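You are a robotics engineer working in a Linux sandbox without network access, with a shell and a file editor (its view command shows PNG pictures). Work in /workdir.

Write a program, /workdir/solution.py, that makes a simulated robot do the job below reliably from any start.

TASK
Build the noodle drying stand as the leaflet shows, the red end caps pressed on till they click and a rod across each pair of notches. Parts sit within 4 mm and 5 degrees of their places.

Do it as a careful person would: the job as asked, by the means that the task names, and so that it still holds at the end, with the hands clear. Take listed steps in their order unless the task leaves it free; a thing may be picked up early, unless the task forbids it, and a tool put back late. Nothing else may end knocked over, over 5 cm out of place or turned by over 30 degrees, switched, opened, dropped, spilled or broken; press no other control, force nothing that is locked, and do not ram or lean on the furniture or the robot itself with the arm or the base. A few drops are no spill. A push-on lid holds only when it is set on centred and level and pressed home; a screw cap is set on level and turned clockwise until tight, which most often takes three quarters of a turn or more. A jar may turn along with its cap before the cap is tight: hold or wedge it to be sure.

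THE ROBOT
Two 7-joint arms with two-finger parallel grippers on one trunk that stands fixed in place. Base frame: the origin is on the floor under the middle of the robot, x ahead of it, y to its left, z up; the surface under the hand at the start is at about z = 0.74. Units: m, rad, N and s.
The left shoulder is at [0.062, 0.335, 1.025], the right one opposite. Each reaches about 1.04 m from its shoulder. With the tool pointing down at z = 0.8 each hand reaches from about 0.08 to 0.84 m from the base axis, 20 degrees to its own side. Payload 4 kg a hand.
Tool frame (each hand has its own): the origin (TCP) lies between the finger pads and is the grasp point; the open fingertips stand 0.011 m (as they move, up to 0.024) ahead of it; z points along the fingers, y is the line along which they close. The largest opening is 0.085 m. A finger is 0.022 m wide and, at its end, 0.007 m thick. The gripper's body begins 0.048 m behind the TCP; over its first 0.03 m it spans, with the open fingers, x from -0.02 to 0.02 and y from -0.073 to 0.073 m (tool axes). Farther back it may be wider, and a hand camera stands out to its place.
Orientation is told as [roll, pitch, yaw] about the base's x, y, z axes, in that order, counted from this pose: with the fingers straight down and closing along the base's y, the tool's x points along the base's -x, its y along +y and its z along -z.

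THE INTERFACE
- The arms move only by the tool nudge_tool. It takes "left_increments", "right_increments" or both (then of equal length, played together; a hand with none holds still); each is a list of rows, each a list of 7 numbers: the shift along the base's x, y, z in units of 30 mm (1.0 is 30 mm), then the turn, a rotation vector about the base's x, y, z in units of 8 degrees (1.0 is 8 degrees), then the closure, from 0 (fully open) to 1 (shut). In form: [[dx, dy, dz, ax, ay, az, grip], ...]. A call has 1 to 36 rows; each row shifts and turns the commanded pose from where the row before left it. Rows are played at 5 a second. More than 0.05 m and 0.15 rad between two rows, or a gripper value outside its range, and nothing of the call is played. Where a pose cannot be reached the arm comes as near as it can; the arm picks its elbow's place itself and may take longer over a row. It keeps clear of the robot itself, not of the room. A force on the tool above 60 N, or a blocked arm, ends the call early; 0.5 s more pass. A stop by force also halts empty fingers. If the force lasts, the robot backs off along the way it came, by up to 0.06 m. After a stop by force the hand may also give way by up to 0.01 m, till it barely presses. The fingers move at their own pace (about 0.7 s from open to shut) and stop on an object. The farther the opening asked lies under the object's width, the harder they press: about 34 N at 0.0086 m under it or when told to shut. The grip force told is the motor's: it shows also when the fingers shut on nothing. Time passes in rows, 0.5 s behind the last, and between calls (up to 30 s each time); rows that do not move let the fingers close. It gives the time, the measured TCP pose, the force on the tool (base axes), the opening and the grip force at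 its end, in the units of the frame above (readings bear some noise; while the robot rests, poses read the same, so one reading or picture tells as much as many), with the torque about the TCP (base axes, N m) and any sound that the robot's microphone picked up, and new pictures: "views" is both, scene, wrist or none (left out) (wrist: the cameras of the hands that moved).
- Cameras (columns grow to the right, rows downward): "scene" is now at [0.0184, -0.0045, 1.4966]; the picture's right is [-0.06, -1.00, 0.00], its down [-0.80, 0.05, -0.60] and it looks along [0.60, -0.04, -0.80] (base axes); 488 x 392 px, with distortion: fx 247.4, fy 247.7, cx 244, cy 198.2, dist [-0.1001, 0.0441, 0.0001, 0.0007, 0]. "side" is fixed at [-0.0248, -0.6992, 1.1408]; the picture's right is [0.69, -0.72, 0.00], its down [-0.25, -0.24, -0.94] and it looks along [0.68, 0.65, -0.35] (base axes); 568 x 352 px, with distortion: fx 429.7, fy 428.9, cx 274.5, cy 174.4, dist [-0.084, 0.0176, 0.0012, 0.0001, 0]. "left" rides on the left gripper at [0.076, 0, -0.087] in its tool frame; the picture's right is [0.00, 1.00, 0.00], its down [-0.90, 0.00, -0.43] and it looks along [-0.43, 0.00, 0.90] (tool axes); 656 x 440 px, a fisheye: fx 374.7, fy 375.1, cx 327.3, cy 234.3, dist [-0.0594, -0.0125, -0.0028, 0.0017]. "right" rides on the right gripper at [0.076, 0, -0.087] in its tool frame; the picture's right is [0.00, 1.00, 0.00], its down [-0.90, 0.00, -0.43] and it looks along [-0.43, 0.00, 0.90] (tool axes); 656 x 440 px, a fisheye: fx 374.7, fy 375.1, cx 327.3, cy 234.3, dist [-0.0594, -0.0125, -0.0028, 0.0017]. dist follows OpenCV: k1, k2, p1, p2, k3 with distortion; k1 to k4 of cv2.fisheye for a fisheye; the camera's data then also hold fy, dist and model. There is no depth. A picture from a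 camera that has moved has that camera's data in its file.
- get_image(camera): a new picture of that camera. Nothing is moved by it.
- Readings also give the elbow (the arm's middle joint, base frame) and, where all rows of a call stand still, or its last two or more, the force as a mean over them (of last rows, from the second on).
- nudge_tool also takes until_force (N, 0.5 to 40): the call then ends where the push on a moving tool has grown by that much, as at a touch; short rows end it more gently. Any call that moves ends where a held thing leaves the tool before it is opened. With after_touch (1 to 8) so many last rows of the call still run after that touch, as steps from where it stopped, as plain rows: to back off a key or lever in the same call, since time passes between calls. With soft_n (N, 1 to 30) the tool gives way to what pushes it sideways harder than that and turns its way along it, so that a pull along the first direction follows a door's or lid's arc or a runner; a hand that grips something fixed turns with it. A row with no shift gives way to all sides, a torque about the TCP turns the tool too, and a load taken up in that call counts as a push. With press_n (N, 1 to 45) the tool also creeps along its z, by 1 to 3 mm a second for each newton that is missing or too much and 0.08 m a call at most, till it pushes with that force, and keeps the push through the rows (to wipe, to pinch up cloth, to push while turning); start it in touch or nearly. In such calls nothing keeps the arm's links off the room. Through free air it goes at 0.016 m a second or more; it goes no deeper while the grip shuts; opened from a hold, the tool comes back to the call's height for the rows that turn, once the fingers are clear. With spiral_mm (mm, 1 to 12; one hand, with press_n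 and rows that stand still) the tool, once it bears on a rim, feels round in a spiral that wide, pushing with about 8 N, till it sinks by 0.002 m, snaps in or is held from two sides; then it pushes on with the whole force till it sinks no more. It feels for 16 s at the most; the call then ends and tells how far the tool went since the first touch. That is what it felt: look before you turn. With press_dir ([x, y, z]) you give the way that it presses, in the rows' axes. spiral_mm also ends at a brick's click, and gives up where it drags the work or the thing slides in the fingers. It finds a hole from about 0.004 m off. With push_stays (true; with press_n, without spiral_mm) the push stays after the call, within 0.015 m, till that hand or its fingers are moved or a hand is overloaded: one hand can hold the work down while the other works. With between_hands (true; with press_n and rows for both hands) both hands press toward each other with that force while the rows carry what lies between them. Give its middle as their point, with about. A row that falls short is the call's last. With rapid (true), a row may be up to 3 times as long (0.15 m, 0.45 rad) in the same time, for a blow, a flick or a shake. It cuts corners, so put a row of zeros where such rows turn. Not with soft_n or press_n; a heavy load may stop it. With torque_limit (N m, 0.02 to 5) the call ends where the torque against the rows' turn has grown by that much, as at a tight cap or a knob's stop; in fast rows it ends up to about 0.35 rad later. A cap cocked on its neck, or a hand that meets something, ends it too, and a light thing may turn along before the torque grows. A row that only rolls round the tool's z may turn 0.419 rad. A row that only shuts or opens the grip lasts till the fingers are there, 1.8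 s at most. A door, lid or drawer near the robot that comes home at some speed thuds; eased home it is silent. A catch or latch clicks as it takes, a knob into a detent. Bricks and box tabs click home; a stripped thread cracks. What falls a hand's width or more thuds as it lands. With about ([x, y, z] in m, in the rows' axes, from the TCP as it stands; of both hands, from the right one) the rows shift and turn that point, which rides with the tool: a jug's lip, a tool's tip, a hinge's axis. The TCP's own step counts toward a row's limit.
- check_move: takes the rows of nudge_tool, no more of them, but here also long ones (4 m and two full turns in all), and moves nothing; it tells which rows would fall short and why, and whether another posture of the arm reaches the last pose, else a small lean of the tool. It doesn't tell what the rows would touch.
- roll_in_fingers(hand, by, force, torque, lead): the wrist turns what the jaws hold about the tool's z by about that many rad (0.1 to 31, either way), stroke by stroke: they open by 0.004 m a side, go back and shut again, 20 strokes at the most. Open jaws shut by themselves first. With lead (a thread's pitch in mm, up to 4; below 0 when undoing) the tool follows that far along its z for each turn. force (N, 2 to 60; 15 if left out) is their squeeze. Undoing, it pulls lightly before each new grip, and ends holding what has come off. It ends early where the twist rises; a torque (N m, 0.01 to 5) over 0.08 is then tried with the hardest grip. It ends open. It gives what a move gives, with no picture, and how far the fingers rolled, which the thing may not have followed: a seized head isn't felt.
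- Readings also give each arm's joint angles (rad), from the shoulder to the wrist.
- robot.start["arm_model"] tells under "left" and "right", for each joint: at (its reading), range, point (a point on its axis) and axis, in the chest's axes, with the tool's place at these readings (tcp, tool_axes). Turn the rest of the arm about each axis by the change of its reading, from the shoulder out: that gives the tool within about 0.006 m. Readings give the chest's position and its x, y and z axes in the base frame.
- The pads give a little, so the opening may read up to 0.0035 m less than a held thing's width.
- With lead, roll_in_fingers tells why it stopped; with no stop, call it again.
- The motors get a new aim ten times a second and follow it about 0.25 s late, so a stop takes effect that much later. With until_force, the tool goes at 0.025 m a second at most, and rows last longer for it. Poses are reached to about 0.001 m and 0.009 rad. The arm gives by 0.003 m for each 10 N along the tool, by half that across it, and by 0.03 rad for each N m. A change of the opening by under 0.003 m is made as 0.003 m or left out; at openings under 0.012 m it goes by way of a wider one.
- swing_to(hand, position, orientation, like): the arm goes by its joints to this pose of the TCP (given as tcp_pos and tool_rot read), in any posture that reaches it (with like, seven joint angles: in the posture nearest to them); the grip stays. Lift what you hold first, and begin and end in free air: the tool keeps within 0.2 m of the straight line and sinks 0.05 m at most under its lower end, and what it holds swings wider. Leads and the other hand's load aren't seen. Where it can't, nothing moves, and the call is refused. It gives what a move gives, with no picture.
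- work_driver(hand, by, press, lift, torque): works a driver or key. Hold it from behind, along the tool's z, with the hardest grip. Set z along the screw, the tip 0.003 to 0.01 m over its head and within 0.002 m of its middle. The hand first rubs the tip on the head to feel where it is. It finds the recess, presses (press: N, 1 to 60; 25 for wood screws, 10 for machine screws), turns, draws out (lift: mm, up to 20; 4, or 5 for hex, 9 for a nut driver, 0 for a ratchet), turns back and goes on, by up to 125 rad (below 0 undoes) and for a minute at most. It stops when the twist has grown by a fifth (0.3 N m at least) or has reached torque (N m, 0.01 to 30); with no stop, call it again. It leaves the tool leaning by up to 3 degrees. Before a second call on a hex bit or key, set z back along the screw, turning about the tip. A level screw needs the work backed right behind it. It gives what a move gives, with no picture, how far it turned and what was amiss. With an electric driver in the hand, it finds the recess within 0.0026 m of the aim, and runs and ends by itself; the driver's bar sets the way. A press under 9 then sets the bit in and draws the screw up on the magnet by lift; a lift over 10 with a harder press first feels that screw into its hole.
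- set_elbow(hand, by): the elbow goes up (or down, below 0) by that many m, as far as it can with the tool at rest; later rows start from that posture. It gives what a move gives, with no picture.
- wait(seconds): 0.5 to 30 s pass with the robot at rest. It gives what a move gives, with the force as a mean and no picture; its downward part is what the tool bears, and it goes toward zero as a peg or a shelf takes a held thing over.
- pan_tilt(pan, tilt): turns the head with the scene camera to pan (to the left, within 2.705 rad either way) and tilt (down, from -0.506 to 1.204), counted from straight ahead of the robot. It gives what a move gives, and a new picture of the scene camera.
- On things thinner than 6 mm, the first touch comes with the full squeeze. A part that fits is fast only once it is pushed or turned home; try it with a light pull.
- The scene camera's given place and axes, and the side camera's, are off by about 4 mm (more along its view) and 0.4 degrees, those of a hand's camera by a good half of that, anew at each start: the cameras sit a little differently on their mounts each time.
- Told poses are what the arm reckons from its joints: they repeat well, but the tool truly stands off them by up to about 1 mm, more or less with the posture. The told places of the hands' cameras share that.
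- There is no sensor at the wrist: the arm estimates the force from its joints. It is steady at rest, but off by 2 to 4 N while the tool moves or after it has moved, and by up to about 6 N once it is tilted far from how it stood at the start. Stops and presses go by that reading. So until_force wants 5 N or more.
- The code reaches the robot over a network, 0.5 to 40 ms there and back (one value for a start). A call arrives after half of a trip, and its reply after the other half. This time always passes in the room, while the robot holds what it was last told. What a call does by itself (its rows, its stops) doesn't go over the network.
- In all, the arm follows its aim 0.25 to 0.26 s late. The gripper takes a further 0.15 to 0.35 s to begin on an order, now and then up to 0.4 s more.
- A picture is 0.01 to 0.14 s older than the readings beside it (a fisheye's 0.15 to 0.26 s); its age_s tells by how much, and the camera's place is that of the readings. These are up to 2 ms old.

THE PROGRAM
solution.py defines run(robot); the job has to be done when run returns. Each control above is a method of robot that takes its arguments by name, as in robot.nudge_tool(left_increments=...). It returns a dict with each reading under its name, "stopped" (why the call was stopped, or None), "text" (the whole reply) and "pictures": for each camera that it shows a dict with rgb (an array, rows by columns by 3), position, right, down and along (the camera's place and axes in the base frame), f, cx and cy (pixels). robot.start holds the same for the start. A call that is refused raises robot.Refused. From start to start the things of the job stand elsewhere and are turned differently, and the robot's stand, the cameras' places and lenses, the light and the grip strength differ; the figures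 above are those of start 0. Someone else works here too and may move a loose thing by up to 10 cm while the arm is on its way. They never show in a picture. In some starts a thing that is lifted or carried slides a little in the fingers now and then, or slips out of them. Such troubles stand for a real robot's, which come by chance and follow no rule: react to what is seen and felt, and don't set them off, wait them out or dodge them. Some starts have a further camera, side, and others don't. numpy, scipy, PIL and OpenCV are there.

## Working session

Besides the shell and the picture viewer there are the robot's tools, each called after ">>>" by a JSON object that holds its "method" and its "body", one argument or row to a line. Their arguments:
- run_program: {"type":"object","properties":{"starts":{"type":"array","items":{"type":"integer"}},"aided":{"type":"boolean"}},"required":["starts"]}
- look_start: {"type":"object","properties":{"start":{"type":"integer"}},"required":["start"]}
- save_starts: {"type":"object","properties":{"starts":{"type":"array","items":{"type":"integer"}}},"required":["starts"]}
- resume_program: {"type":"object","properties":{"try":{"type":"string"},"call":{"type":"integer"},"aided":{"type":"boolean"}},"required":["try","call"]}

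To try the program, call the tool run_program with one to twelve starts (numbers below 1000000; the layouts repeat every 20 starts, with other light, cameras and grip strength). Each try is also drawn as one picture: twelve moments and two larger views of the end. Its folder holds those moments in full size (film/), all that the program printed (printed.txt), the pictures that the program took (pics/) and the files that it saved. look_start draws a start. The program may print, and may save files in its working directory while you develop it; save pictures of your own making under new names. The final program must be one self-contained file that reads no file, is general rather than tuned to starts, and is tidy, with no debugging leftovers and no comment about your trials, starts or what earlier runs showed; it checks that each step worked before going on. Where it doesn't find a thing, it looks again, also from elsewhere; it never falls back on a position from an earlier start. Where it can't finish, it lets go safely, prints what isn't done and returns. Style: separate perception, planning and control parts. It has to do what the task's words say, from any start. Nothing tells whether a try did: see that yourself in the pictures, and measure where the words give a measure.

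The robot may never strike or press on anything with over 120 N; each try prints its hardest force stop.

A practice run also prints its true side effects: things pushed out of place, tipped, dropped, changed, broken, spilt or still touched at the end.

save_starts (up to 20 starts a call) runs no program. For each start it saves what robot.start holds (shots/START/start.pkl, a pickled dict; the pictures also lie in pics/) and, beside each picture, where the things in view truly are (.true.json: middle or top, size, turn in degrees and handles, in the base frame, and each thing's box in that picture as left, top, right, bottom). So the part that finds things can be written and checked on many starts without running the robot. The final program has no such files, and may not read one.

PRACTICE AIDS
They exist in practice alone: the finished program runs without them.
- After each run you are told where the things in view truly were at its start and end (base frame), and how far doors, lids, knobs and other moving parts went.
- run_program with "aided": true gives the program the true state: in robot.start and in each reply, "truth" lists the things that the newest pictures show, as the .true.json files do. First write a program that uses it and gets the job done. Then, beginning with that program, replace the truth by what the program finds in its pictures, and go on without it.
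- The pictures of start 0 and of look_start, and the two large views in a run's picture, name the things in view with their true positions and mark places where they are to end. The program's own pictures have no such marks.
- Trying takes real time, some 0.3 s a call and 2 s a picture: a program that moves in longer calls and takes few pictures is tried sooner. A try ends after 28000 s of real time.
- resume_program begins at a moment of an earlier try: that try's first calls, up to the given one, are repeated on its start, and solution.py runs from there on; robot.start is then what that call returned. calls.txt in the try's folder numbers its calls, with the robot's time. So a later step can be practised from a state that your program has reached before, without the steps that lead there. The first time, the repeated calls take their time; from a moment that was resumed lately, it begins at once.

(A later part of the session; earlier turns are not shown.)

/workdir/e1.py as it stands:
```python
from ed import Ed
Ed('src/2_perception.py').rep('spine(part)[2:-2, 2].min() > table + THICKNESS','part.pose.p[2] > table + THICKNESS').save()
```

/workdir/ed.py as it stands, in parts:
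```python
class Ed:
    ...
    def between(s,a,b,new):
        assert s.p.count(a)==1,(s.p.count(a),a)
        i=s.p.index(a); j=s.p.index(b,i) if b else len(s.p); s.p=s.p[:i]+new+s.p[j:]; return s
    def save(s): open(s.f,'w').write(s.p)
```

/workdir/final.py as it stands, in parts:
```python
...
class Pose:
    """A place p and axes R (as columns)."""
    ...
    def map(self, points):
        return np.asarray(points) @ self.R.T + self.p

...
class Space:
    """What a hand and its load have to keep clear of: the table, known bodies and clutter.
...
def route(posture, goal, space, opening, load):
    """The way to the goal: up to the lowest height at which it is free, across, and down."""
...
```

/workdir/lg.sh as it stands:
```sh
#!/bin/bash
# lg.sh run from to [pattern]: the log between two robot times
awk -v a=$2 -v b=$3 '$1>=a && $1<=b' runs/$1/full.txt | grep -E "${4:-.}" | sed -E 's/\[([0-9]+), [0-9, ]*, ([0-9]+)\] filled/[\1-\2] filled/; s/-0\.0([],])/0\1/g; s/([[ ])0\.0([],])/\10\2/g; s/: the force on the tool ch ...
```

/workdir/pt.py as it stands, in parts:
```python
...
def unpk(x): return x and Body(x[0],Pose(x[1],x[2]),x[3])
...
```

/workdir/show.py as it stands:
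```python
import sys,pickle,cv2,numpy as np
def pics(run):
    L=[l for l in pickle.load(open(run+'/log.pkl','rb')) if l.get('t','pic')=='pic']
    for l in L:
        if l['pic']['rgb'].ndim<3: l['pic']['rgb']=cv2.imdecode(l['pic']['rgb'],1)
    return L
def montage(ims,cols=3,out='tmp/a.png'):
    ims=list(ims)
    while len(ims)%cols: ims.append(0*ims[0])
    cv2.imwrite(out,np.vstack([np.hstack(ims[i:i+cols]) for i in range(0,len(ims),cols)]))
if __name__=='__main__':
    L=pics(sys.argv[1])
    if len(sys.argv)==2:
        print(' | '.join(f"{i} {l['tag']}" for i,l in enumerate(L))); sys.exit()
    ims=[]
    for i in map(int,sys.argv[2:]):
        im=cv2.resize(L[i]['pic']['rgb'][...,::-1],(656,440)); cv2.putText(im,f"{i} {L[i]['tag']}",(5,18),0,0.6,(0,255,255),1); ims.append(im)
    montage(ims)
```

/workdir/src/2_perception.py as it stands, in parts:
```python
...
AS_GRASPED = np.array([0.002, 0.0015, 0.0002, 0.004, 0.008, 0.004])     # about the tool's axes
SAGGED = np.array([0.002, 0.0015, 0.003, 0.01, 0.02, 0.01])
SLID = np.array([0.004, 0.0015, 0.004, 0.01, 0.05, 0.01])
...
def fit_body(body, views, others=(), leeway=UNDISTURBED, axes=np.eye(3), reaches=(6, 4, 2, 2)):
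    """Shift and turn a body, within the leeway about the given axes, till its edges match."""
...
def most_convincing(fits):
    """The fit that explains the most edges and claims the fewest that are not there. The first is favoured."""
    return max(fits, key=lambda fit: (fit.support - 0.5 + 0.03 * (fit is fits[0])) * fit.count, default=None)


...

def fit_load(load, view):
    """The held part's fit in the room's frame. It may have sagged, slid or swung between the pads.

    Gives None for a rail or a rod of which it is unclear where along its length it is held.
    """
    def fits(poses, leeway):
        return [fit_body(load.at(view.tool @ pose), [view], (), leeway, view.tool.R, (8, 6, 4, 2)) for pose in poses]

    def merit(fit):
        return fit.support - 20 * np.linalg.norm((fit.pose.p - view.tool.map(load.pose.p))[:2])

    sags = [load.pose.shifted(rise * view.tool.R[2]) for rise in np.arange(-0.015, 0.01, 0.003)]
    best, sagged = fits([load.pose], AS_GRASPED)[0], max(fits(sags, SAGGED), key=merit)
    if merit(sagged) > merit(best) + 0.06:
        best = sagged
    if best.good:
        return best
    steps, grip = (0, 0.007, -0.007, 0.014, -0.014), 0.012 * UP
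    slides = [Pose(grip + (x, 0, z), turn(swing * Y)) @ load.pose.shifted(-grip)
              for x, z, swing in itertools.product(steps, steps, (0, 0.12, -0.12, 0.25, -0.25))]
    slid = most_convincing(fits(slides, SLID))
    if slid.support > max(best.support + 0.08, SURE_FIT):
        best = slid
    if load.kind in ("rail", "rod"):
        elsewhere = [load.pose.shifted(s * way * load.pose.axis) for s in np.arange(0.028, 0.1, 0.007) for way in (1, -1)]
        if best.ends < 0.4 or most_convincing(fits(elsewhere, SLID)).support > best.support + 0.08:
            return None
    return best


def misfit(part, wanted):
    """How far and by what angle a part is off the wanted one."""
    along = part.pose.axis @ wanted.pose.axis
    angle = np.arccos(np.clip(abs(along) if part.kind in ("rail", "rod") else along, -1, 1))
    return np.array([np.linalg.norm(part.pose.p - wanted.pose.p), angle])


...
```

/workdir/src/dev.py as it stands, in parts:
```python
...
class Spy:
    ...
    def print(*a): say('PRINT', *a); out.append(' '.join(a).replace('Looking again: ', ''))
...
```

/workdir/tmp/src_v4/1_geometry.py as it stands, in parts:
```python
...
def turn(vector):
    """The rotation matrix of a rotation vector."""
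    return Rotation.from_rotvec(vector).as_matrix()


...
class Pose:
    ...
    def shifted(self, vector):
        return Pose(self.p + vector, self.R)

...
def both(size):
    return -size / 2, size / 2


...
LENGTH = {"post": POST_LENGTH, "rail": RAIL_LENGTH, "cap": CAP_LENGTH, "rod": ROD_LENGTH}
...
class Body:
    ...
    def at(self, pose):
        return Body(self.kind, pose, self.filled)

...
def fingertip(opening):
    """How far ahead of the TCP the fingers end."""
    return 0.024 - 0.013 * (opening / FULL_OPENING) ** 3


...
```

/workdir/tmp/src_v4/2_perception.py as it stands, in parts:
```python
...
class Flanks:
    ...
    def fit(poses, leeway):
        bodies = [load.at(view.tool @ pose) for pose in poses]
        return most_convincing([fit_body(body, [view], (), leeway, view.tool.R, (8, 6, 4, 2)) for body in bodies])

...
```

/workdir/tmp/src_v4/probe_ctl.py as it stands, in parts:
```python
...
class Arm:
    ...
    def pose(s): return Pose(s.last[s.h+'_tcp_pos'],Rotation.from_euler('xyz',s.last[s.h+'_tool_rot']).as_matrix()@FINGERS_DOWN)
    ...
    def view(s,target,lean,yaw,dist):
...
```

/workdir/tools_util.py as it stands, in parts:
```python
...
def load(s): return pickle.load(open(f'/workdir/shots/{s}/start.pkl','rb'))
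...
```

View /workdir/tmp/a.png

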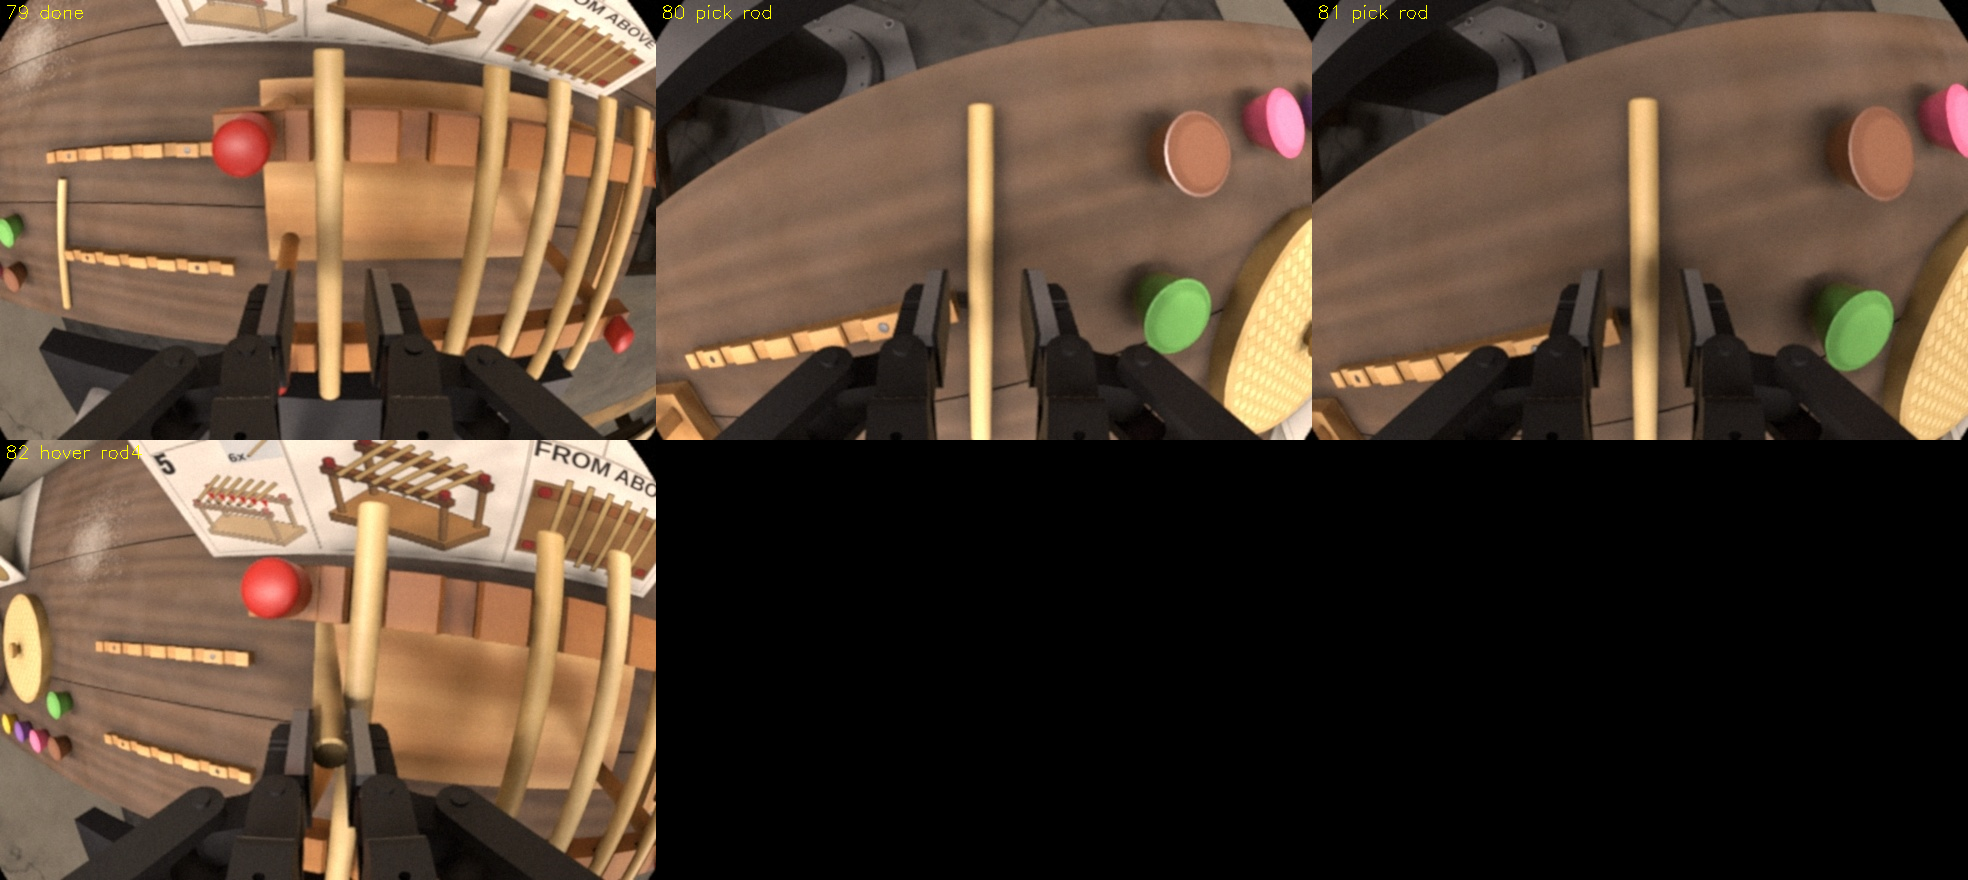

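```bash
cd /workdir && ./lg.sh 025_start523 520 556; ./lg.sh 025_start540 570 582; cat > t15.py <<'E'
import pickle,sys,numpy as np
L=pickle.load(open('runs/%s/log.pkl'%sys.argv[1],'rb'))
for i in map(int,sys.argv[3:]):
    e=L[i]; print(i,e['tag'],np.round(e['pose'][0],3),[(np.round(t['centre'],3).tolist(),t['yaw'],t.get('tilt')) for t in e['truth'] or [] if sys.argv[2] in t['name']])
E
python t15.py 025_start523 rod 80 81 82;python t15.py 025_start540 rod 84 85 86 87; python t15.py 025_start540 base 84 85 86 87;  python show.py runs/025_start540 84 85 86 87 88 89
```

```text
 530.0 c310   look 80 pick rod left
 530.0 c310   grasp rod 0.95 0.88 n69 [0.1, -2.0, -0.3] rot 0.5 terr [0.9, -2.2, -0.7] tilt 90
 531.0 c312   look 81 pick rod left
 531.0 c312   grasp rod 0.98 0.85 n61 [0.2, 1.9, 0] rot 0.1 terr [1.1, -0.3, -0.7] tilt 90
 533.5 c313     left 10 [0.3597, 0.2999, 0.7665] F [-1.9, 1.6, 1.6] w 0.0257  
 536.0 c315     left 3 [0.3595, 0.3002, 0.775] F [-2.0, 2.1, 0.2] w 0.0121  
 545.5 c319   look 82 hover rod4 left
 545.5 c319   load 0.36 0.55 n53 [-1.0, -0.1, 0] rot -0.0 terr [-13.2, 4.1, 19.9] tilt 90 0.8s
 545.5 c319   refit_stand base 0.15 0.13 n355 [-0.3, 1.0, -0.3] rot 0.5 terr [-4.5, 34.4, 0.2] tilt 0
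 548.6 c322   look 83 hover rod4 left
 548.6 c322   refit_stand base 0.25 0.33 n608 [1.3, -2.1, -0.1] rot 1.4 terr [-2.9, 31.3, 0.4] tilt 0
 548.6 c322   refit_stand base 0.18 0.27 n357 [1.2, -0.9, 0] rot 2.6 terr [-10.1, 744.7, 0.5] tilt 0
 571.5 c326   look 83 hover rod2 left
 571.5 c326   load 0.79 0.85 n59 [-0.2, -0.1, 0] rot -0.0 terr [-0.5, -0.7, -1.0] tilt 90 0.0s
 571.5 c326   refit_stand base 0.85 0.68 n331 [0, 0.3, -0.4] rot 0.3 terr [0, 0, -0.2] tilt 0
 571.5 c326   lined up at [0.588, -0.11, 0.927] lean [-0.53, 0.03] yaw 3.1
 574.5 c328     left 7 [0.5883, -0.11, 0.9266] F [-0.3, 2.0, 2.9] w 0.0115  
 574.5 c328   lower True off [0.5, 0, -0.8]
 577.0 c331   look 84 done left
 577.0 c331   refit_stand base 0.87 0.63 n549 [-0.3, -0.8, 0.3] rot 0.1 terr [-0.3, -0.9, 0.1] tilt 0
 577.0 c331   check_seat rod 0.82 0.94 n71 [1.0, -0.2, -0.2] rot 0.4 terr [0.1, -0.6, 0] tilt 90
 577.0 c331   choose 1.3s 1.5
 577.0 c331 PICK left rod [0.533, 0.156, 0.758] [-1.0, 0.003, 0] at [0.545, 0.163, 0.772] lean [-0.5, 0] yaw 3.1 out [0, 0.024, 0.044] q [0.3, 0.8, -0.3, 1.1, -0.3, 1.1, -0.3]
 581.6 c333   look 85 pick rod left
 581.6 c333   grasp rod 0.93 0.71 n83 [-0.6, 0.3, -0.5] rot 0.4 terr [-0.4, 0, -0.4] tilt 90
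80 pick rod [0.36  0.302 0.818] [([0.48, -0.024, 0.913], -86.0, 90), ([0.483, -0.095, 0.913], -87.0, 90), ([0.485, -0.131, 0.913], -87.0, 90), ([0.486, -0.168, 0.913], -87.0, 90), ([0.49, -0.204, 0.913], -87.0, 90), ([0.375, 0.296, 0.746], -107.0, 90)]
81 pick rod [0.358 0.3   0.796] [([0.48, -0.024, 0.913], -86.0, 90), ([0.483, -0.095, 0.913], -87.0, 90), ([0.485, -0.131, 0.913], -87.0, 90), ([0.486, -0.168, 0.913], -87.0, 90), ([0.49, -0.204, 0.913], -87.0, 90), ([0.375, 0.296, 0.746], -107.0, 90)]
82 hover rod4 [ 0.499 -0.064  0.954] [([0.494, -0.064, 0.913], 88.0, 90), ([0.49, -0.135, 0.913], -92.0, 90), ([0.49, -0.171, 0.913], -92.0, 90), ([0.488, -0.207, 0.913], -92.0, 90), ([0.488, -0.243, 0.913], -92.0, 90), ([0.524, -0.037, 0.863], 101.0, 20)]
84 done [ 0.589 -0.085  0.969] [([0.555, 0.085, 0.758], -90.0, 90), ([0.529, 0.119, 0.758], -91.0, 90), ([0.533, 0.156, 0.758], -90.0, 90), ([0.575, -0.118, 0.913], -94.0, 90), ([0.573, -0.154, 0.913], -94.0, 90), ([0.57, -0.19, 0.913], 86.0, 90)]
85 pick rod [0.546 0.187 0.815] [([0.555, 0.085, 0.758], -90.0, 90), ([0.529, 0.119, 0.758], -91.0, 90), ([0.533, 0.156, 0.758], -90.0, 90), ([0.575, -0.118, 0.913], -94.0, 90), ([0.573, -0.154, 0.913], -94.0, 90), ([0.57, -0.19, 0.913], 86.0, 90)]
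86 pick rod [0.544 0.179 0.798] [([0.555, 0.085, 0.758], -90.0, 90), ([0.529, 0.119, 0.758], -91.0, 90), ([0.533, 0.156, 0.758], -90.0, 90), ([0.575, -0.118, 0.913], -94.0, 90), ([0.573, -0.154, 0.913], -94.0, 90), ([0.57, -0.19, 0.913], 86.0, 90)]
87 hover rod3 [ 0.589 -0.076  0.945] [([0.555, 0.085, 0.758], -90.0, 90), ([0.529, 0.119, 0.758], -91.0, 90), ([0.543, -0.085, 0.923], -93.0, 94), ([0.602, -0.235, 0.913], -85.0, 90), ([0.604, -0.271, 0.913], -85.0, 90), ([0.605, -0.307, 0.913], 95.0, 90)]
84 done [ 0.589 -0.085  0.969] [([0.576, -0.1, 0.755], -94.0, 0)]
85 pick rod [0.546 0.187 0.815] [([0.576, -0.1, 0.755], -94.0, 0)]
86 pick rod [0.544 0.179 0.798] [([0.576, -0.1, 0.755], -94.0, 0)]
87 hover rod3 [ 0.589 -0.076  0.945] [([0.598, -0.217, 0.755], -87.0, 0)]
```

View /workdir/tmp/a.png

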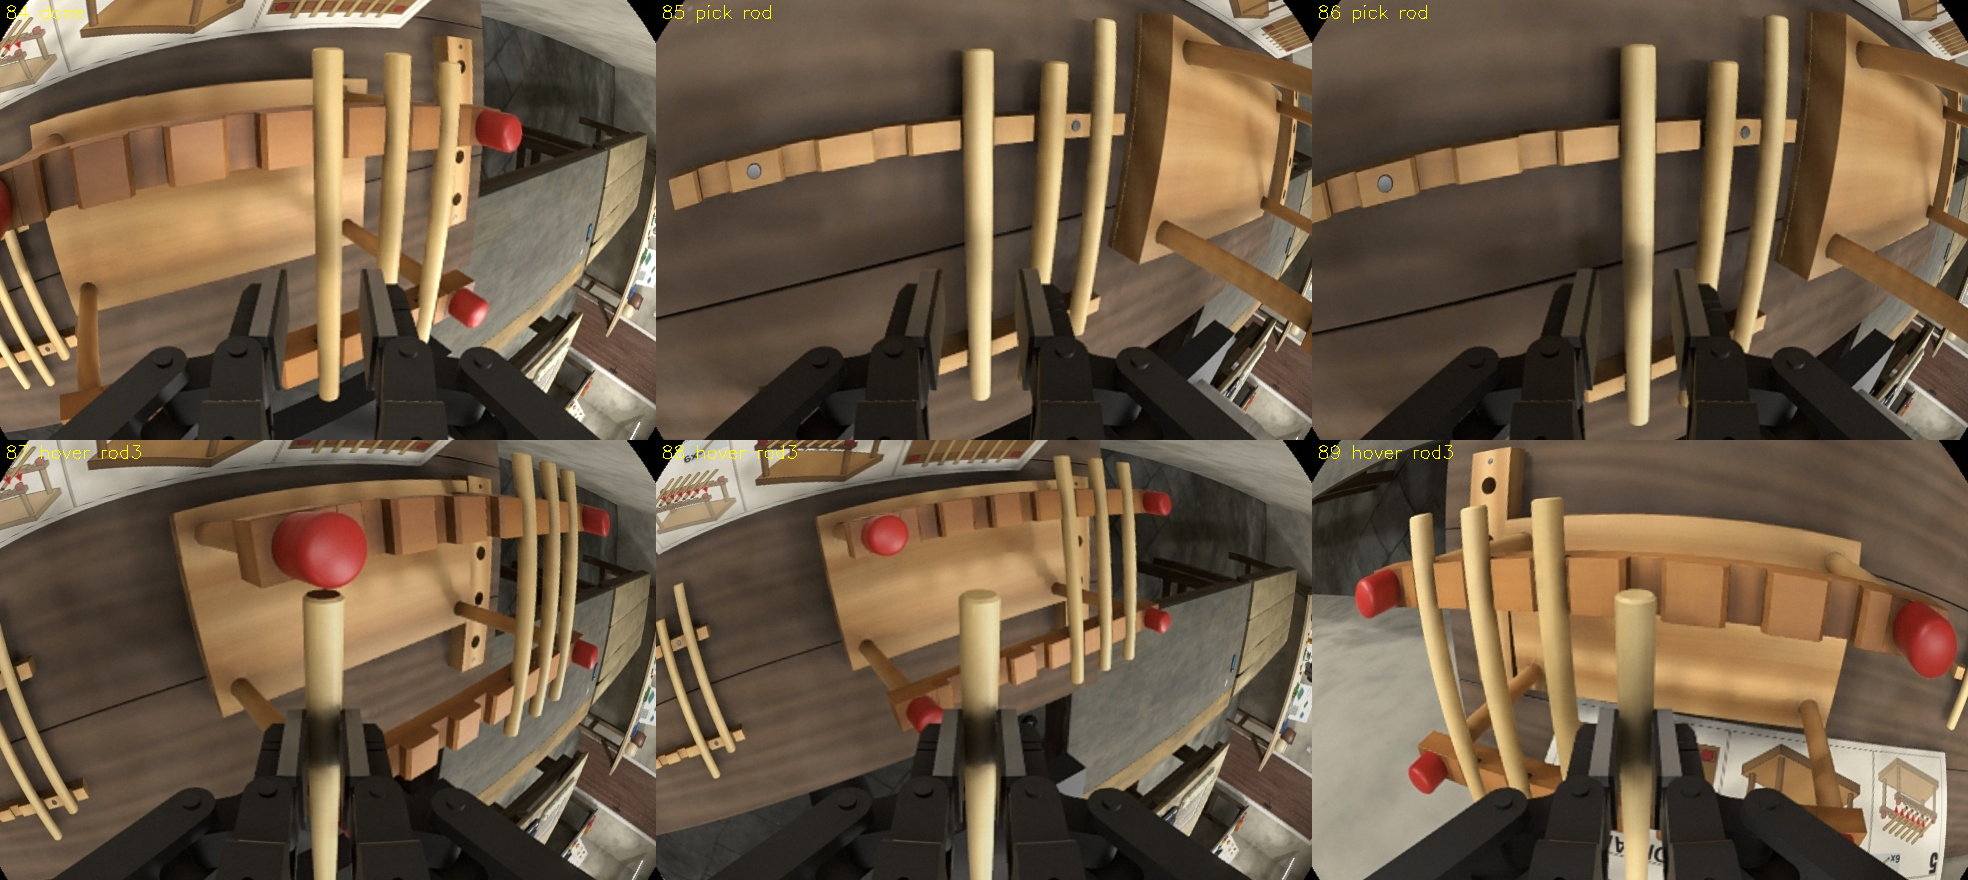

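```bash
cd /workdir && ls runs/025_start540 runs/025_start540/film; sed -n 335,343p runs/025_start540/calls.txt | cut -c1-400; sed -n 313,320p runs/025_start523/calls.txt | cut -c1-300; cat src/probe_ctl.py | head -40
```

```text
runs/025_start540:
calls.txt
film
film.png
full.txt
log.pkl
pics
printed.txt
solution.py

runs/025_start540/film:
00_0s.png
01_29s.png
02_54s.png
03_108s.png
04_144s.png
05_204s.png
06_268s.png
07_370s.png
08_458s.png
09_635s.png
10_747s.png
11_859s.png
335 582.6 s get_image
336 585.4 s nudge_tool
337 586.9 s nudge_tool
338 588.0 s nudge_tool
339 589.1 s nudge_tool
340 592.6 s nudge_tool
341 592.6 s get_image
342 594.0 s nudge_tool
343 594.1 s get_image
313 533.5 s nudge_tool
314 534.9 s nudge_tool
315 536.0 s nudge_tool
316 537.1 s nudge_tool
317 544.6 s nudge_tool
318 545.5 s nudge_tool
319 545.5 s get_image
320 547.6 s nudge_tool
# temporary probe: survey views + joint log
import pickle
class Reach:
    def __init__(self, start, hand):
        model = start["arm_model"][hand]
        chest = Pose(start["chest position"], np.array(start["chest axes"]).T)
        points, tcp = chest.map(model["point"]), chest.map(model["tcp"])
        tool = chest.R @ np.array(model["tool_axes"]).T
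        self.side = SIDE[hand]
        self.shoulder, elbow, wrist = points[1], points[3], points[5]
        self.upper, self.fore, self.hand = (np.linalg.norm(a - b) for a, b in ((elbow, self.shoulder), (wrist, elbow), (tcp, wrist)))
        self.roll_sign = -np.sign(chest.R @ model["axis"][6] @ tool[:, 2])
        self.roll_zero = 0.0
        self.roll_zero = model["at"][6] - self.roll(wrist - elbow, tool)
    def roll(self, forearm, axes):
        x, y, _ = forearm @ axes
        return wrap(self.roll_zero + self.roll_sign * np.arctan2(y, x))
    def posture(self, pose, swivel=0.2):
        line = pose.p - self.hand * pose.axis - self.shoulder
        span = np.linalg.norm(line); u = line / span
        along = (self.upper**2 - self.fore**2 + span**2) / (2 * span)
        off = np.sqrt(max(self.upper**2 - along**2, 0)); up = unit(UP - u * u[2])
        forearm = unit(line - along * u - off * (np.cos(swivel) * up + np.sin(swivel) * self.side * np.cross(up, u)))
        return span, np.arccos(np.clip(forearm @ pose.axis, -1, 1)), self.roll(forearm, pose.R)
LOG=[]
class Arm:
    def __init__(s,robot,h): s.r=robot; s.h=h; s.last=robot.start; s.k=Reach(robot.start,h); s.g=0
    @property
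    def pose(s): return Pose(s.last[s.h+'_tcp_pos'],Rotation.from_euler('xyz',s.last[s.h+'_tool_rot']).as_matrix()@FINGERS_DOWN)
    def go(s,goal):
        a=s.pose; l0,y0=lean_and_yaw(a.R); l1,y1=lean_and_yaw(goal.R); best=None
        for w in (-1,0,1):
            dy=wrap(y1-y0)+2*np.pi*w
            n=int(max(1,np.ceil(np.linalg.norm(goal.p-a.p)/0.04),np.ceil(np.hypot(np.linalg.norm(l1-l0),dy)/0.11)))
            path=[Pose(a.p+(goal.p-a.p)*t,tool_axes(l0+(l1-l0)*t,y0+dy*t)) for t in np.linspace(0,1,n+1)]
            q=np.unwrap([s.last[s.h+'_joint angles'][6]]+[s.k.posture(p,0.2)[2] for p in path])
            if best is None or abs(q[-1])<best[0]: best=(abs(q[-1]),path)
        path=best[1]
        rows=[[*map(float,(q.p-p.p)/0.03),*map(float,turn_vector(q.R@p.R.T)/np.radians(8)),s.g] for p,q in zip(path,path[1:])]+[[0]*6+[s.g]]
        while rows:
```

```bash
cd /workdir && python - <<'E'
exec(open('pt.py').read())
L=pics('runs/025_start540'); l=L[86]; B=[unpk(x) for x in l['bodies']]; h=L[87]; load=unpk(h['load'])
T0=Pose(*l['pose']); T1=Pose(*h['pose']); start=Pose((0.5446,0.186,0.8236),T0.R)
sp=Space([b for b in map(unpk,h['bodies'])],l['table'])
class P:
    tool=start
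    def reach(s,g): return 0,0,None
w=route(P(),T1,sp,0.0,load)
for p in w: print(p.p.round(3),(p@load.pose).p.round(3))
print(B[0].pose.p)
E
```

```text
[0.545 0.186 0.861] [0.532 0.179 0.848]
[0.545 0.186 0.899] [0.532 0.179 0.885]
[0.545 0.186 0.936] [0.532 0.179 0.923]
[0.545 0.186 0.974] [0.532 0.179 0.96 ]
[0.545 0.186 0.974] [0.532 0.179 0.96 ]
[0.552 0.142 0.974] [0.54  0.135 0.96 ]
[0.559 0.099 0.974] [0.547 0.092 0.96 ]
[0.567 0.055 0.974] [0.554 0.048 0.96 ]
[0.574 0.012 0.974] [0.562 0.005 0.96 ]
[ 0.582 -0.032  0.974] [ 0.569 -0.039  0.961]
[ 0.589 -0.076  0.974] [ 0.576 -0.082  0.961]
[ 0.589 -0.076  0.974] [ 0.576 -0.082  0.961]
[ 0.589 -0.076  0.945] [ 0.576 -0.082  0.932]
[ 0.57569702 -0.10089092  0.75511193]
```

```bash
cd /workdir && cat > solution.py <<'E'
import numpy as np
def run(robot):
    def rep(r):
        p=np.array(r['left_tcp_pos']); T=[t for t in r.get('truth') or [] if 'rod' in t['name']]
        t=min(T,key=lambda t:np.linalg.norm(p-t['centre']))
        print(r['time_s'],p[2],np.round((t['centre']-p)*1e3).tolist(),t['tilt'],r['left_grip_width'])
    for i in range(7):
        rep(robot.nudge_tool(left_increments=[[0,0,1.3,0,0,0,1]],views='wrist'))
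E
```

```text
(no output)
```

>>> {"method": "resume_program", "body": {
  "try": "025_start540",
  "call": 338,
  "aided": true
}}

```text
start 540: the program ran to its end; ended at 593 s after 7 calls; force stops 0; side effects: dryer rod2 is still touched; picture: runs/026_start540/film.png
truly, at the start (base frame, m): wooden base middle [0.576, -0.102, 0.755], turned -93.0 degrees; post middle [0.658, -0.387, 0.831], turned -90.0 degrees; post middle [0.603, -0.387, 0.831], turned -90.0 degrees; post middle [0.548, -0.387, 0.831], turned -90.0 degrees; post middle [0.493, -0.387, 0.831], turned -90.0 degrees; notched rail middle [0.455, -0.122, 0.75], turned -87.0 degrees; notched rail middle [0.403, -0.025, 0.75], turned -90.0 degrees; noodle rod middle [0.555, 0.085, 0.758], turned -90.0 degrees; noodle rod middle [0.529, 0.119, 0.758], turned -91.0 degrees; noodle rod middle [0.533, 0.156, 0.758], turned -90.0 degrees; noodle rod middle [0.533, 0.19, 0.758], turned -90.0 degrees; noodle rod middle [0.533, 0.228, 0.758], turned -90.0 degrees; noodle rod middle [0.562, 0.31, 0.746], turned -95.0 degrees; red end cap middle [0.784, -0.343, 0.751], turned -34.0 degrees; red end cap middle [0.543, -0.286, 0.751], turned 85.0 degrees; red end cap middle [0.409, -0.278, 0.751], turned -101.0 degrees
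truly, at the end (base frame, m): wooden base middle [0.576, -0.1, 0.755], turned -94.0 degrees; post middle [0.627, -0.226, 0.836], turned -94.0 degrees; post middle [0.524, 0.025, 0.836], turned -93.0 degrees; post middle [0.507, -0.218, 0.836], turned -108.0 degrees; post middle [0.644, 0.017, 0.836], turned -94.0 degrees; notched rail middle [0.636, -0.104, 0.905], turned -94.0 degrees; notched rail middle [0.516, -0.096, 0.905], turned -94.0 degrees; noodle rod middle [0.555, 0.085, 0.758], turned -90.0 degrees; noodle rod middle [0.529, 0.119, 0.758], turned -91.0 degrees; noodle rod middle [0.533, 0.155, 1.04], turned -90.0 degrees; noodle rod middle [0.575, -0.118, 0.913], turned -94.0 degrees; noodle rod middle [0.573, -0.154, 0.913], turned -94.0 degrees; noodle rod middle [0.57, -0.19, 0.913], turned 86.0 degrees; red end cap middle [0.507, -0.217, 0.926], turned -12.0 degrees; red end cap middle [0.627, -0.226, 0.926], turned 78.0 degrees; red end cap middle [0.524, 0.025, 0.926], turned -105.0 degrees
588.9 0.8192 [-12.0, -8.0, -14.0] 90 0.0115
589.6 0.858 [-12.0, -8.0, -14.0] 90 0.0115
590.4 0.8973 [-12.0, -8.0, -14.0] 90 0.0115
591.1 0.9362 [-12.0, -7.0, -14.0] 90 0.0115
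591.8 0.9752 [-12.0, -8.0, -14.0] 90 0.0115
592.6 1.0148 [-12.0, -7.0, -14.0] 90 0.0115
593.5 1.0538 [-11.0, -8.0, -14.0] 90 0.0115
```

>>> {"method": "resume_program", "body": {
  "try": "025_start523",
  "call": 315,
  "aided": true
}}

```text
start 523: the program ran to its end; ended at 541 s after 7 calls; force stops 0; side effects: dryer rod5 is still touched; picture: runs/027_start523/film.png
truly, at the start (base frame, m): wooden base middle [0.482, -0.115, 0.755], turned -86.0 degrees; post middle [0.558, -0.387, 0.831], turned -90.0 degrees; post middle [0.503, -0.387, 0.831], turned -90.0 degrees; post middle [0.448, -0.387, 0.831], turned -90.0 degrees; post middle [0.393, -0.387, 0.831], turned -90.0 degrees; notched rail middle [0.361, -0.097, 0.75], turned -90.0 degrees; notched rail middle [0.295, -0.124, 0.75], turned -87.0 degrees; noodle rod middle [0.433, 0.084, 0.758], turned -90.0 degrees; noodle rod middle [0.433, 0.12, 0.758], turned -90.0 degrees; noodle rod middle [0.433, 0.156, 0.758], turned -90.0 degrees; noodle rod middle [0.427, 0.192, 0.758], turned -91.0 degrees; noodle rod middle [0.433, 0.228, 0.758], turned -90.0 degrees; noodle rod middle [0.375, 0.296, 0.746], turned -107.0 degrees; red end cap middle [0.538, -0.342, 0.751], turned 18.0 degrees; red end cap middle [0.462, -0.304, 0.751], turned -82.0 degrees; red end cap middle [0.34, -0.317, 0.751], turned 172.0 degrees
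truly, at the end (base frame, m): wooden base middle [0.484, -0.113, 0.755], turned -87.0 degrees; post middle [0.551, -0.231, 0.836], turned -86.0 degrees; post middle [0.537, 0.012, 0.836], turned -79.0 degrees; post middle [0.416, 0.005, 0.836], turned -86.0 degrees; post middle [0.431, -0.238, 0.836], turned -87.0 degrees; notched rail middle [0.544, -0.11, 0.905], turned -87.0 degrees; notched rail middle [0.423, -0.117, 0.905], turned -87.0 degrees; noodle rod middle [0.48, -0.024, 0.913], turned -86.0 degrees; noodle rod middle [0.483, -0.095, 0.913], turned -87.0 degrees; noodle rod middle [0.485, -0.131, 0.913], turned -87.0 degrees; noodle rod middle [0.486, -0.168, 0.913], turned -87.0 degrees; noodle rod middle [0.49, -0.204, 0.913], turned -87.0 degrees; noodle rod middle [0.374, 0.296, 1.027], turned -106.0 degrees; red end cap middle [0.416, 0.005, 0.926], turned 20.0 degrees; red end cap middle [0.537, 0.012, 0.928], turned -109.0 degrees; red end cap middle [0.551, -0.231, 0.926], turned 115.0 degrees
536.9 0.8142 [15.0, -5.0, -20.0] 90 0.0121
537.6 0.8534 [15.0, -5.0, -20.0] 90 0.0121
538.3 0.8921 [14.0, -5.0, -20.0] 90 0.0121
539.0 0.9315 [14.0, -5.0, -20.0] 90 0.0121
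539.8 0.9701 [15.0, -5.0, -21.0] 90 0.0121
540.6 1.0089 [15.0, -4.0, -21.0] 90 0.0121
541.4 1.0481 [15.0, -4.0, -21.0] 90 0.0121
```

```bash
cd /workdir && cat > solution.py <<'E'
import numpy as np
def run(robot):
    def rep(r):
        p=np.array(r['left_tcp_pos']); T=[t for t in r.get('truth') or [] if 'rod' in t['name']]
        t=min(T,key=lambda t:np.linalg.norm(p-t['centre']))
        print(r['time_s'],p.round(3),np.round((t['centre']-p)*1e3).tolist(),t['tilt'],r['left_grip_width'],[t['centre'][1] for t in r['truth'] if 'base' in t['name']])
    rep(robot.nudge_tool(left_increments=[[0,0.4,0.733,0,0,0,1]]*2+[[0,0,0,0,0,0,1]],views='wrist'))
    a=[0.0074/0.03,-0.0437/0.03,0,0,0,0,1]
    rep(robot.nudge_tool(left_increments=[[0,0,1.25,0,0,0,1]]*4+[[0,0,0,0,0,0,1]]+[a]*3,views='wrist'))
    for i in range(3): rep(robot.nudge_tool(left_increments=[a],views='wrist'))
E
```

```text
(no output)
```

>>> {"method": "resume_program", "body": {
  "try": "025_start540",
  "call": 338,
  "aided": true
}}

```text
start 540: the program ran to its end; ended at 594 s after 5 calls; force stops 0; side effects: dryer rod2 is still touched; picture: runs/028_start540/film.png
truly, at the start (base frame, m): wooden base middle [0.576, -0.102, 0.755], turned -93.0 degrees; post middle [0.658, -0.387, 0.831], turned -90.0 degrees; post middle [0.603, -0.387, 0.831], turned -90.0 degrees; post middle [0.548, -0.387, 0.831], turned -90.0 degrees; post middle [0.493, -0.387, 0.831], turned -90.0 degrees; notched rail middle [0.455, -0.122, 0.75], turned -87.0 degrees; notched rail middle [0.403, -0.025, 0.75], turned -90.0 degrees; noodle rod middle [0.555, 0.085, 0.758], turned -90.0 degrees; noodle rod middle [0.529, 0.119, 0.758], turned -91.0 degrees; noodle rod middle [0.533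, 0.156, 0.758], turned -90.0 degrees; noodle rod middle [0.533, 0.19, 0.758], turned -90.0 degrees; noodle rod middle [0.533, 0.228, 0.758], turned -90.0 degrees; noodle rod middle [0.562, 0.31, 0.746], turned -95.0 degrees; red end cap middle [0.784, -0.343, 0.751], turned -34.0 degrees; red end cap middle [0.543, -0.286, 0.751], turned 85.0 degrees; red end cap middle [0.409, -0.278, 0.751], turned -101.0 degrees
truly, at the end (base frame, m): wooden base middle [0.576, -0.1, 0.755], turned -94.0 degrees; post middle [0.627, -0.226, 0.836], turned -94.0 degrees; post middle [0.524, 0.025, 0.836], turned -93.0 degrees; post middle [0.507, -0.218, 0.836], turned -108.0 degrees; post middle [0.644, 0.017, 0.836], turned -94.0 degrees; notched rail middle [0.636, -0.104, 0.905], turned -94.0 degrees; notched rail middle [0.516, -0.096, 0.905], turned -94.0 degrees; noodle rod middle [0.555, 0.085, 0.758], turned -90.0 degrees; noodle rod middle [0.529, 0.119, 0.758], turned -91.0 degrees; noodle rod middle [0.577, -0.084, 0.959], turned -89.0 degrees; noodle rod middle [0.575, -0.118, 0.913], turned -94.0 degrees; noodle rod middle [0.573, -0.154, 0.913], turned -94.0 degrees; noodle rod middle [0.57, -0.19, 0.913], turned 86.0 degrees; red end cap middle [0.507, -0.217, 0.926], turned -12.0 degrees; red end cap middle [0.627, -0.226, 0.926], turned 78.0 degrees; red end cap middle [0.524, 0.025, 0.926], turned -105.0 degrees
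589.1 [0.545 0.186 0.824] [-12.0, -8.0, -14.0] 90 0.0115 [-0.1]
591.4 [0.567 0.055 0.974] [-12.0, -8.0, -15.0] 91 0.0115 [-0.1]
592.1 [0.574 0.012 0.973] [-12.0, -8.0, -15.0] 91 0.0115 [-0.1]
592.9 [ 0.582 -0.031  0.974] [-12.0, -8.0, -15.0] 91 0.0115 [-0.1]
593.8 [ 0.588 -0.076  0.974] [-12.0, -8.0, -15.0] 91 0.0115 [-0.1]
```

```bash
cd /workdir && cat > solution.py <<'E'
import numpy as np
def run(robot):
    def rep(r):
        p=np.array(r['left_tcp_pos']); T=[t for t in r.get('truth') or [] if 'rod' in t['name']]
        t=min(T,key=lambda t:np.linalg.norm(p-t['centre']))
        print(r['time_s'],p.round(3),np.round((t['centre']-p)*1e3).tolist(),t['tilt'],r['left_grip_width'],[t['centre'][1] for t in r['truth'] if 'base' in t['name']])
    print(robot.start['left_tcp_pos'],robot.start['left_gripper_force'],robot.start['left_joint angles'])
    a=[0.0074/0.03,-0.0437/0.03,0,0,0,0,1]; z=[0,0,0,0,0,0,1]
    rep(robot.nudge_tool(left_increments=[[0,0,1.25,0,0,0,1]]*4+[z]+[a]*6+[z,[0,0,-0.97,0,0,0,1],z],views='wrist'))
E
```

```text
(no output)
```

>>> {"method": "resume_program", "body": {
  "try": "025_start540",
  "call": 339,
  "aided": true
}}

```text
start 540: the program ran to its end; ended at 592 s after 1 calls; force stops 0; side effects: dryer rod2 is still touched; picture: runs/029_start540/film.png
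truly, at the start (base frame, m): wooden base middle [0.576, -0.102, 0.755], turned -93.0 degrees; post middle [0.658, -0.387, 0.831], turned -90.0 degrees; post middle [0.603, -0.387, 0.831], turned -90.0 degrees; post middle [0.548, -0.387, 0.831], turned -90.0 degrees; post middle [0.493, -0.387, 0.831], turned -90.0 degrees; notched rail middle [0.455, -0.122, 0.75], turned -87.0 degrees; notched rail middle [0.403, -0.025, 0.75], turned -90.0 degrees; noodle rod middle [0.555, 0.085, 0.758], turned -90.0 degrees; noodle rod middle [0.529, 0.119, 0.758], turned -91.0 degrees; noodle rod middle [0.533, 0.156, 0.758], turned -90.0 degrees; noodle rod middle [0.533, 0.19, 0.758], turned -90.0 degrees; noodle rod middle [0.533, 0.228, 0.758], turned -90.0 degrees; noodle rod middle [0.562, 0.31, 0.746], turned -95.0 degrees; red end cap middle [0.784, -0.343, 0.751], turned -34.0 degrees; red end cap middle [0.543, -0.286, 0.751], turned 85.0 degrees; red end cap middle [0.409, -0.278, 0.751], turned -101.0 degrees
truly, at the end (base frame, m): wooden base middle [0.576, -0.1, 0.755], turned -94.0 degrees; post middle [0.627, -0.226, 0.836], turned -94.0 degrees; post middle [0.524, 0.025, 0.836], turned -93.0 degrees; post middle [0.507, -0.218, 0.836], turned -108.0 degrees; post middle [0.644, 0.017, 0.836], turned -94.0 degrees; notched rail middle [0.636, -0.104, 0.905], turned -94.0 degrees; notched rail middle [0.516, -0.096, 0.905], turned -94.0 degrees; noodle rod middle [0.555, 0.085, 0.758], turned -90.0 degrees; noodle rod middle [0.529, 0.119, 0.758], turned -91.0 degrees; noodle rod middle [0.577, -0.083, 0.93], turned -90.0 degrees; noodle rod middle [0.575, -0.118, 0.913], turned -94.0 degrees; noodle rod middle [0.573, -0.154, 0.913], turned -94.0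 degrees; noodle rod middle [0.57, -0.19, 0.913], turned 86.0 degrees; red end cap middle [0.507, -0.217, 0.926], turned -12.0 degrees; red end cap middle [0.627, -0.226, 0.926], turned 78.0 degrees; red end cap middle [0.524, 0.025, 0.926], turned -105.0 degrees
[0.5451, 0.1866, 0.8242] 29.0 [-0.23, 0.77, -0.34, 1.703, -0.41, 0.724, 0.295]
592.5 [ 0.589 -0.076  0.944] [-12.0, -7.0, -14.0] 90 0.0115 [-0.1]
```

```bash
cd /workdir && sed -n 1,165p src/1_geometry.py | grep -v "^$" | sed -n 1,140p; grep -n "def fingertip" -A8 src/1_geometry.py; grep -n "def part_points" -A5 src/1_geometry.py
```

```text
"""Build the noodle drying stand: posts, rails, clicked caps, rods.
The file has five parts: geometry, perception, planning, control and the job.
Units are m, rad and N; poses are in the robot's base frame unless told otherwise.
"""
import functools
import itertools
import cv2
import numpy as np
from scipy.spatial import Delaunay, cKDTree
from scipy.spatial.transform import Rotation
# =============================================================================
# Geometry: poses, solids and the shapes of the kit and of the hand
# =============================================================================
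X, Y, UP = np.eye(3)
FINGERS_DOWN = np.diag([-1.0, 1.0, -1.0])
SIDE = {"left": 1, "right": -1}
FULL_OPENING = 0.085
NOMINAL_TABLE = 0.74
RACK_TOP = NOMINAL_TABLE + 0.032    # a standing post is hidden up to here by its rack or by the base
BASE_SIZE = np.array([0.160, 0.284, 0.030])
HOLE_X, HOLE_Y, HOLE_RADIUS, HOLE_DEPTH = 0.060, 0.122, 0.0082, 0.025
POST_LENGTH, POST_RADIUS = 0.183, 0.008
PIN_LENGTH, PIN_RADIUS, PIN_TIP_RADIUS = 0.033, 0.005, 0.0025
RAIL_LENGTH, RAIL_WIDTH, RAIL_HEIGHT = 0.276, 0.022, 0.020
NOTCHES = np.arange(-2.5, 3) * 0.036
NOTCH_WIDTH, NOTCH_DEPTH = 0.014, 0.008
CAP_LENGTH, CAP_RADIUS, CAP_ROUNDING = 0.022, 0.011, 0.005
ROD_LENGTH, ROD_RADIUS = 0.190, 0.006
LEAFLET_WIDTH, LEAFLET_HEIGHT, LEAFLET_LEAN = 0.420, 0.297, 0.436
def unit(v):
    return v / (np.linalg.norm(v, axis=-1, keepdims=True) + 1e-12)
def turn(vector):
    """The rotation matrix of a rotation vector."""
    return Rotation.from_rotvec(vector).as_matrix()
def turn_vector(matrix):
    return Rotation.from_matrix(matrix).as_rotvec()
def wrap(angle):
    return (angle + np.pi) % (2 * np.pi) - np.pi
def heading(angle):
    return np.array([np.cos(angle), np.sin(angle), 0.0])
def axes_along(z, x=UP):
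    """Axes with the given z, and with x as near to the given x as it can be."""
    z = unit(np.asarray(z, float))
    y = np.cross(z, x)
    y = unit(y if np.linalg.norm(y) > 1e-6 else np.cross(z, X))
    return np.column_stack([np.cross(y, z), y, z])
def tool_axes(lean, yaw):
    """Fingers down, turned about the vertical by yaw, then leant by a level rotation vector."""
    return turn(lean) @ turn(yaw * UP) @ FINGERS_DOWN
def lean_and_yaw(axes):
    """The inverse of tool_axes."""
    hinge = np.cross(-UP, axes[:, 2])
    lean = unit(hinge) * np.arctan2(np.linalg.norm(hinge), -axes[2, 2])
    level = turn(-lean) @ axes @ FINGERS_DOWN
    return lean, np.arctan2(level[1, 0], level[0, 0])
class Pose:
    """A place p and axes R (as columns)."""
    def __init__(self, p=(0, 0, 0), R=np.eye(3)):
        self.p, self.R = np.array(p, float), np.array(R, float)
    def __matmul__(self, other):
        return Pose(self.map(other.p), self.R @ other.R)
    @property
    def axis(self):
        return self.R[:, 2]
    def inverse(self):
        return Pose(-self.p @ self.R, self.R.T)
    def map(self, points):
        return np.asarray(points) @ self.R.T + self.p
    def unmap(self, points):
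        return (np.asarray(points) - self.p) @ self.R
    def shifted(self, vector):
        return Pose(self.p + vector, self.R)
    def spun(self, vector):
        """Turned about its own axes."""
        return Pose(self.p, self.R @ turn(vector))
class Solid:
    """A box, or a cylinder along its z, given by its half sizes."""
    def __init__(self, pose, half, is_round=False):
        self.pose, self.half, self.is_round = pose, np.array(half, float), is_round
    def placed(self, pose):
        return Solid(pose @ self.pose, self.half, self.is_round)
    def distance(self, points):
        """Signed distance from each point to the surface."""
        q = self.pose.unmap(points)
        if self.is_round:
            parts = [np.hypot(q[:, 0], q[:, 1]) - self.half[0], np.abs(q[:, 2]) - self.half[2]]
        else:
            parts = [np.abs(q[:, i]) - self.half[i] for i in range(3)]
        outside = np.sqrt(sum(np.maximum(d, 0) ** 2 for d in parts))
        return outside + np.minimum(functools.reduce(np.maximum, parts), 0)
    def hides(self, eye, points, margin=0.0):
        """Whether the solid, grown by margin, lies between the eye and each point."""
        start = self.pose.unmap(eye)
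        ray = self.pose.unmap(points) - start + 1e-12
        half = self.half + margin
        low, high = (-half - start) / ray, (half - start) / ray
        enter, leave = np.minimum(low, high), np.maximum(low, high)
        if self.is_round:
            a, b = ray[:, 0] ** 2 + ray[:, 1] ** 2, ray[:, :2] @ start[:2]
            root = np.sqrt(np.maximum(b * b - a * (start[:2] @ start[:2] - half[0] ** 2), 0))
            enter[:, 0], leave[:, 0] = (-b - root) / a, (-b + root) / a
        return np.maximum(enter.max(1), 0) < np.minimum(leave.min(1), 1)
    def skin(self, step):
        """Points on the surface, about step apart."""
        ticks = [np.linspace(-h, h, int(np.ceil(2 * h / step)) + 1) for h in self.half]
        grid = np.stack(np.meshgrid(*ticks, indexing="ij"), -1).reshape(-1, 3)
        grid = grid[(np.abs(grid) > self.half - 1e-9).any(1)]
        if self.is_round:
            radial = grid[:, :2]
            grid[:, :2] = unit(radial) * np.abs(radial).max(1, keepdims=True)
        return self.pose.map(grid)
def box(xs, ys, zs):
    bounds = np.sort([xs, ys, zs], axis=1)
    return Solid(Pose(bounds.mean(1)), np.diff(bounds)[:, 0] / 2)
def cylinder(radius, z0, z1):
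    return Solid(Pose((0, 0, (z0 + z1) / 2)), (radius, radius, (z1 - z0) / 2), True)
def both(size):
    return -size / 2, size / 2
def rail_teeth():
254:def fingertip(opening):
255-    """How far ahead of the TCP the fingers end."""
256-    return 0.024 - 0.013 * (opening / FULL_OPENING) ** 3
257-
258-
259-def finger_solids(opening_mm):
260-    gap, tip = opening_mm / 2000, fingertip(opening_mm / 1000)
261-    return [solid for s in (1, -1) for solid in (
262-        (box(both(FINGER_WIDTH), (s * gap, s * (gap + 0.007)), (tip - 0.006, tip)), 0.004),
282:def part_points(kind):
283-    return np.vstack([solid.skin(0.008) for solid in SOLIDS[kind]])
284-
285-
286-def millimetres(width):
287-    return int(round(width * 1000))
```

```bash
cd /workdir && python - <<'E'
from ed import Ed
e=Ed('src/2_perception.py')
e.between('def fit_load(','def misfit(','''def fit_load(load, view):
    """The held part's fit in the room's frame. It may have sagged, swung or slid between the pads."""
    def fits(poses, leeway):
        return [fit_body(load.at(view.tool @ pose), [view], (), leeway, view.tool.R, (8, 6, 4, 2)) for pose in poses]

    def merit(fit):
        return fit.support - 20 * np.linalg.norm((fit.pose.p - view.tool.map(load.pose.p))[:2])

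    def swung(angle):
        return Pose(PINCH, turn(angle * Y)) @ load.pose.shifted(-PINCH)

    sags = [swung(angle).shifted(rise * view.tool.R[2])
            for angle in (0, 0.1, -0.1) for rise in np.arange(-0.015, 0.01, 0.003)]
    plain, sagged = fits([load.pose], AS_GRASPED)[0], max(fits(sags, SAGGED), key=merit)
    best = sagged if merit(sagged) > merit(plain) + 0.07 else plain
    if plain.good or best.support > 0.8:
        return best
    places = np.linspace(*both(LENGTH[load.kind] - 0.008), int(LENGTH[load.kind] / 0.01) + 1)
    slides = [Pose(PINCH - place * pose.axis, pose.R)
              for pose in map(swung, np.linspace(-1.65, 1.65, 23)) for place in places]
    slid = most_convincing(fits(slides, SLID))
    return slid if slid.support > max(best.support + 0.07, 0.7) else best


''')
e.save()
e=Ed('src/1_geometry.py'); i=e.p.index('def fingertip('); print(e.p[i-500:i])
E
```

```text
cing of its test points).
HAND_BODY = [
    (box(both(0.060), both(0.084), (-0.100, -0.046)), 0.010),
    (cylinder(0.040, -0.250, -0.100), 0.016),
    (cylinder(0.050, -0.360, -0.250), 0.024),
    (box((0.030, 0.097), both(0.040), (-0.115, -0.082)), 0.010),
    (box((0.030, 0.075), both(0.094), (-0.170, -0.115)), 0.014),
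    (box((-0.060, -0.030), both(0.030), (-0.118, -0.082)), 0.012),
]
FINGER_WIDTH = 0.022
CAMERA_PLACE, CAMERA_AIM = np.array([0.076, 0, -0.087]), np.array([-0.34, 0, 0.94])
```

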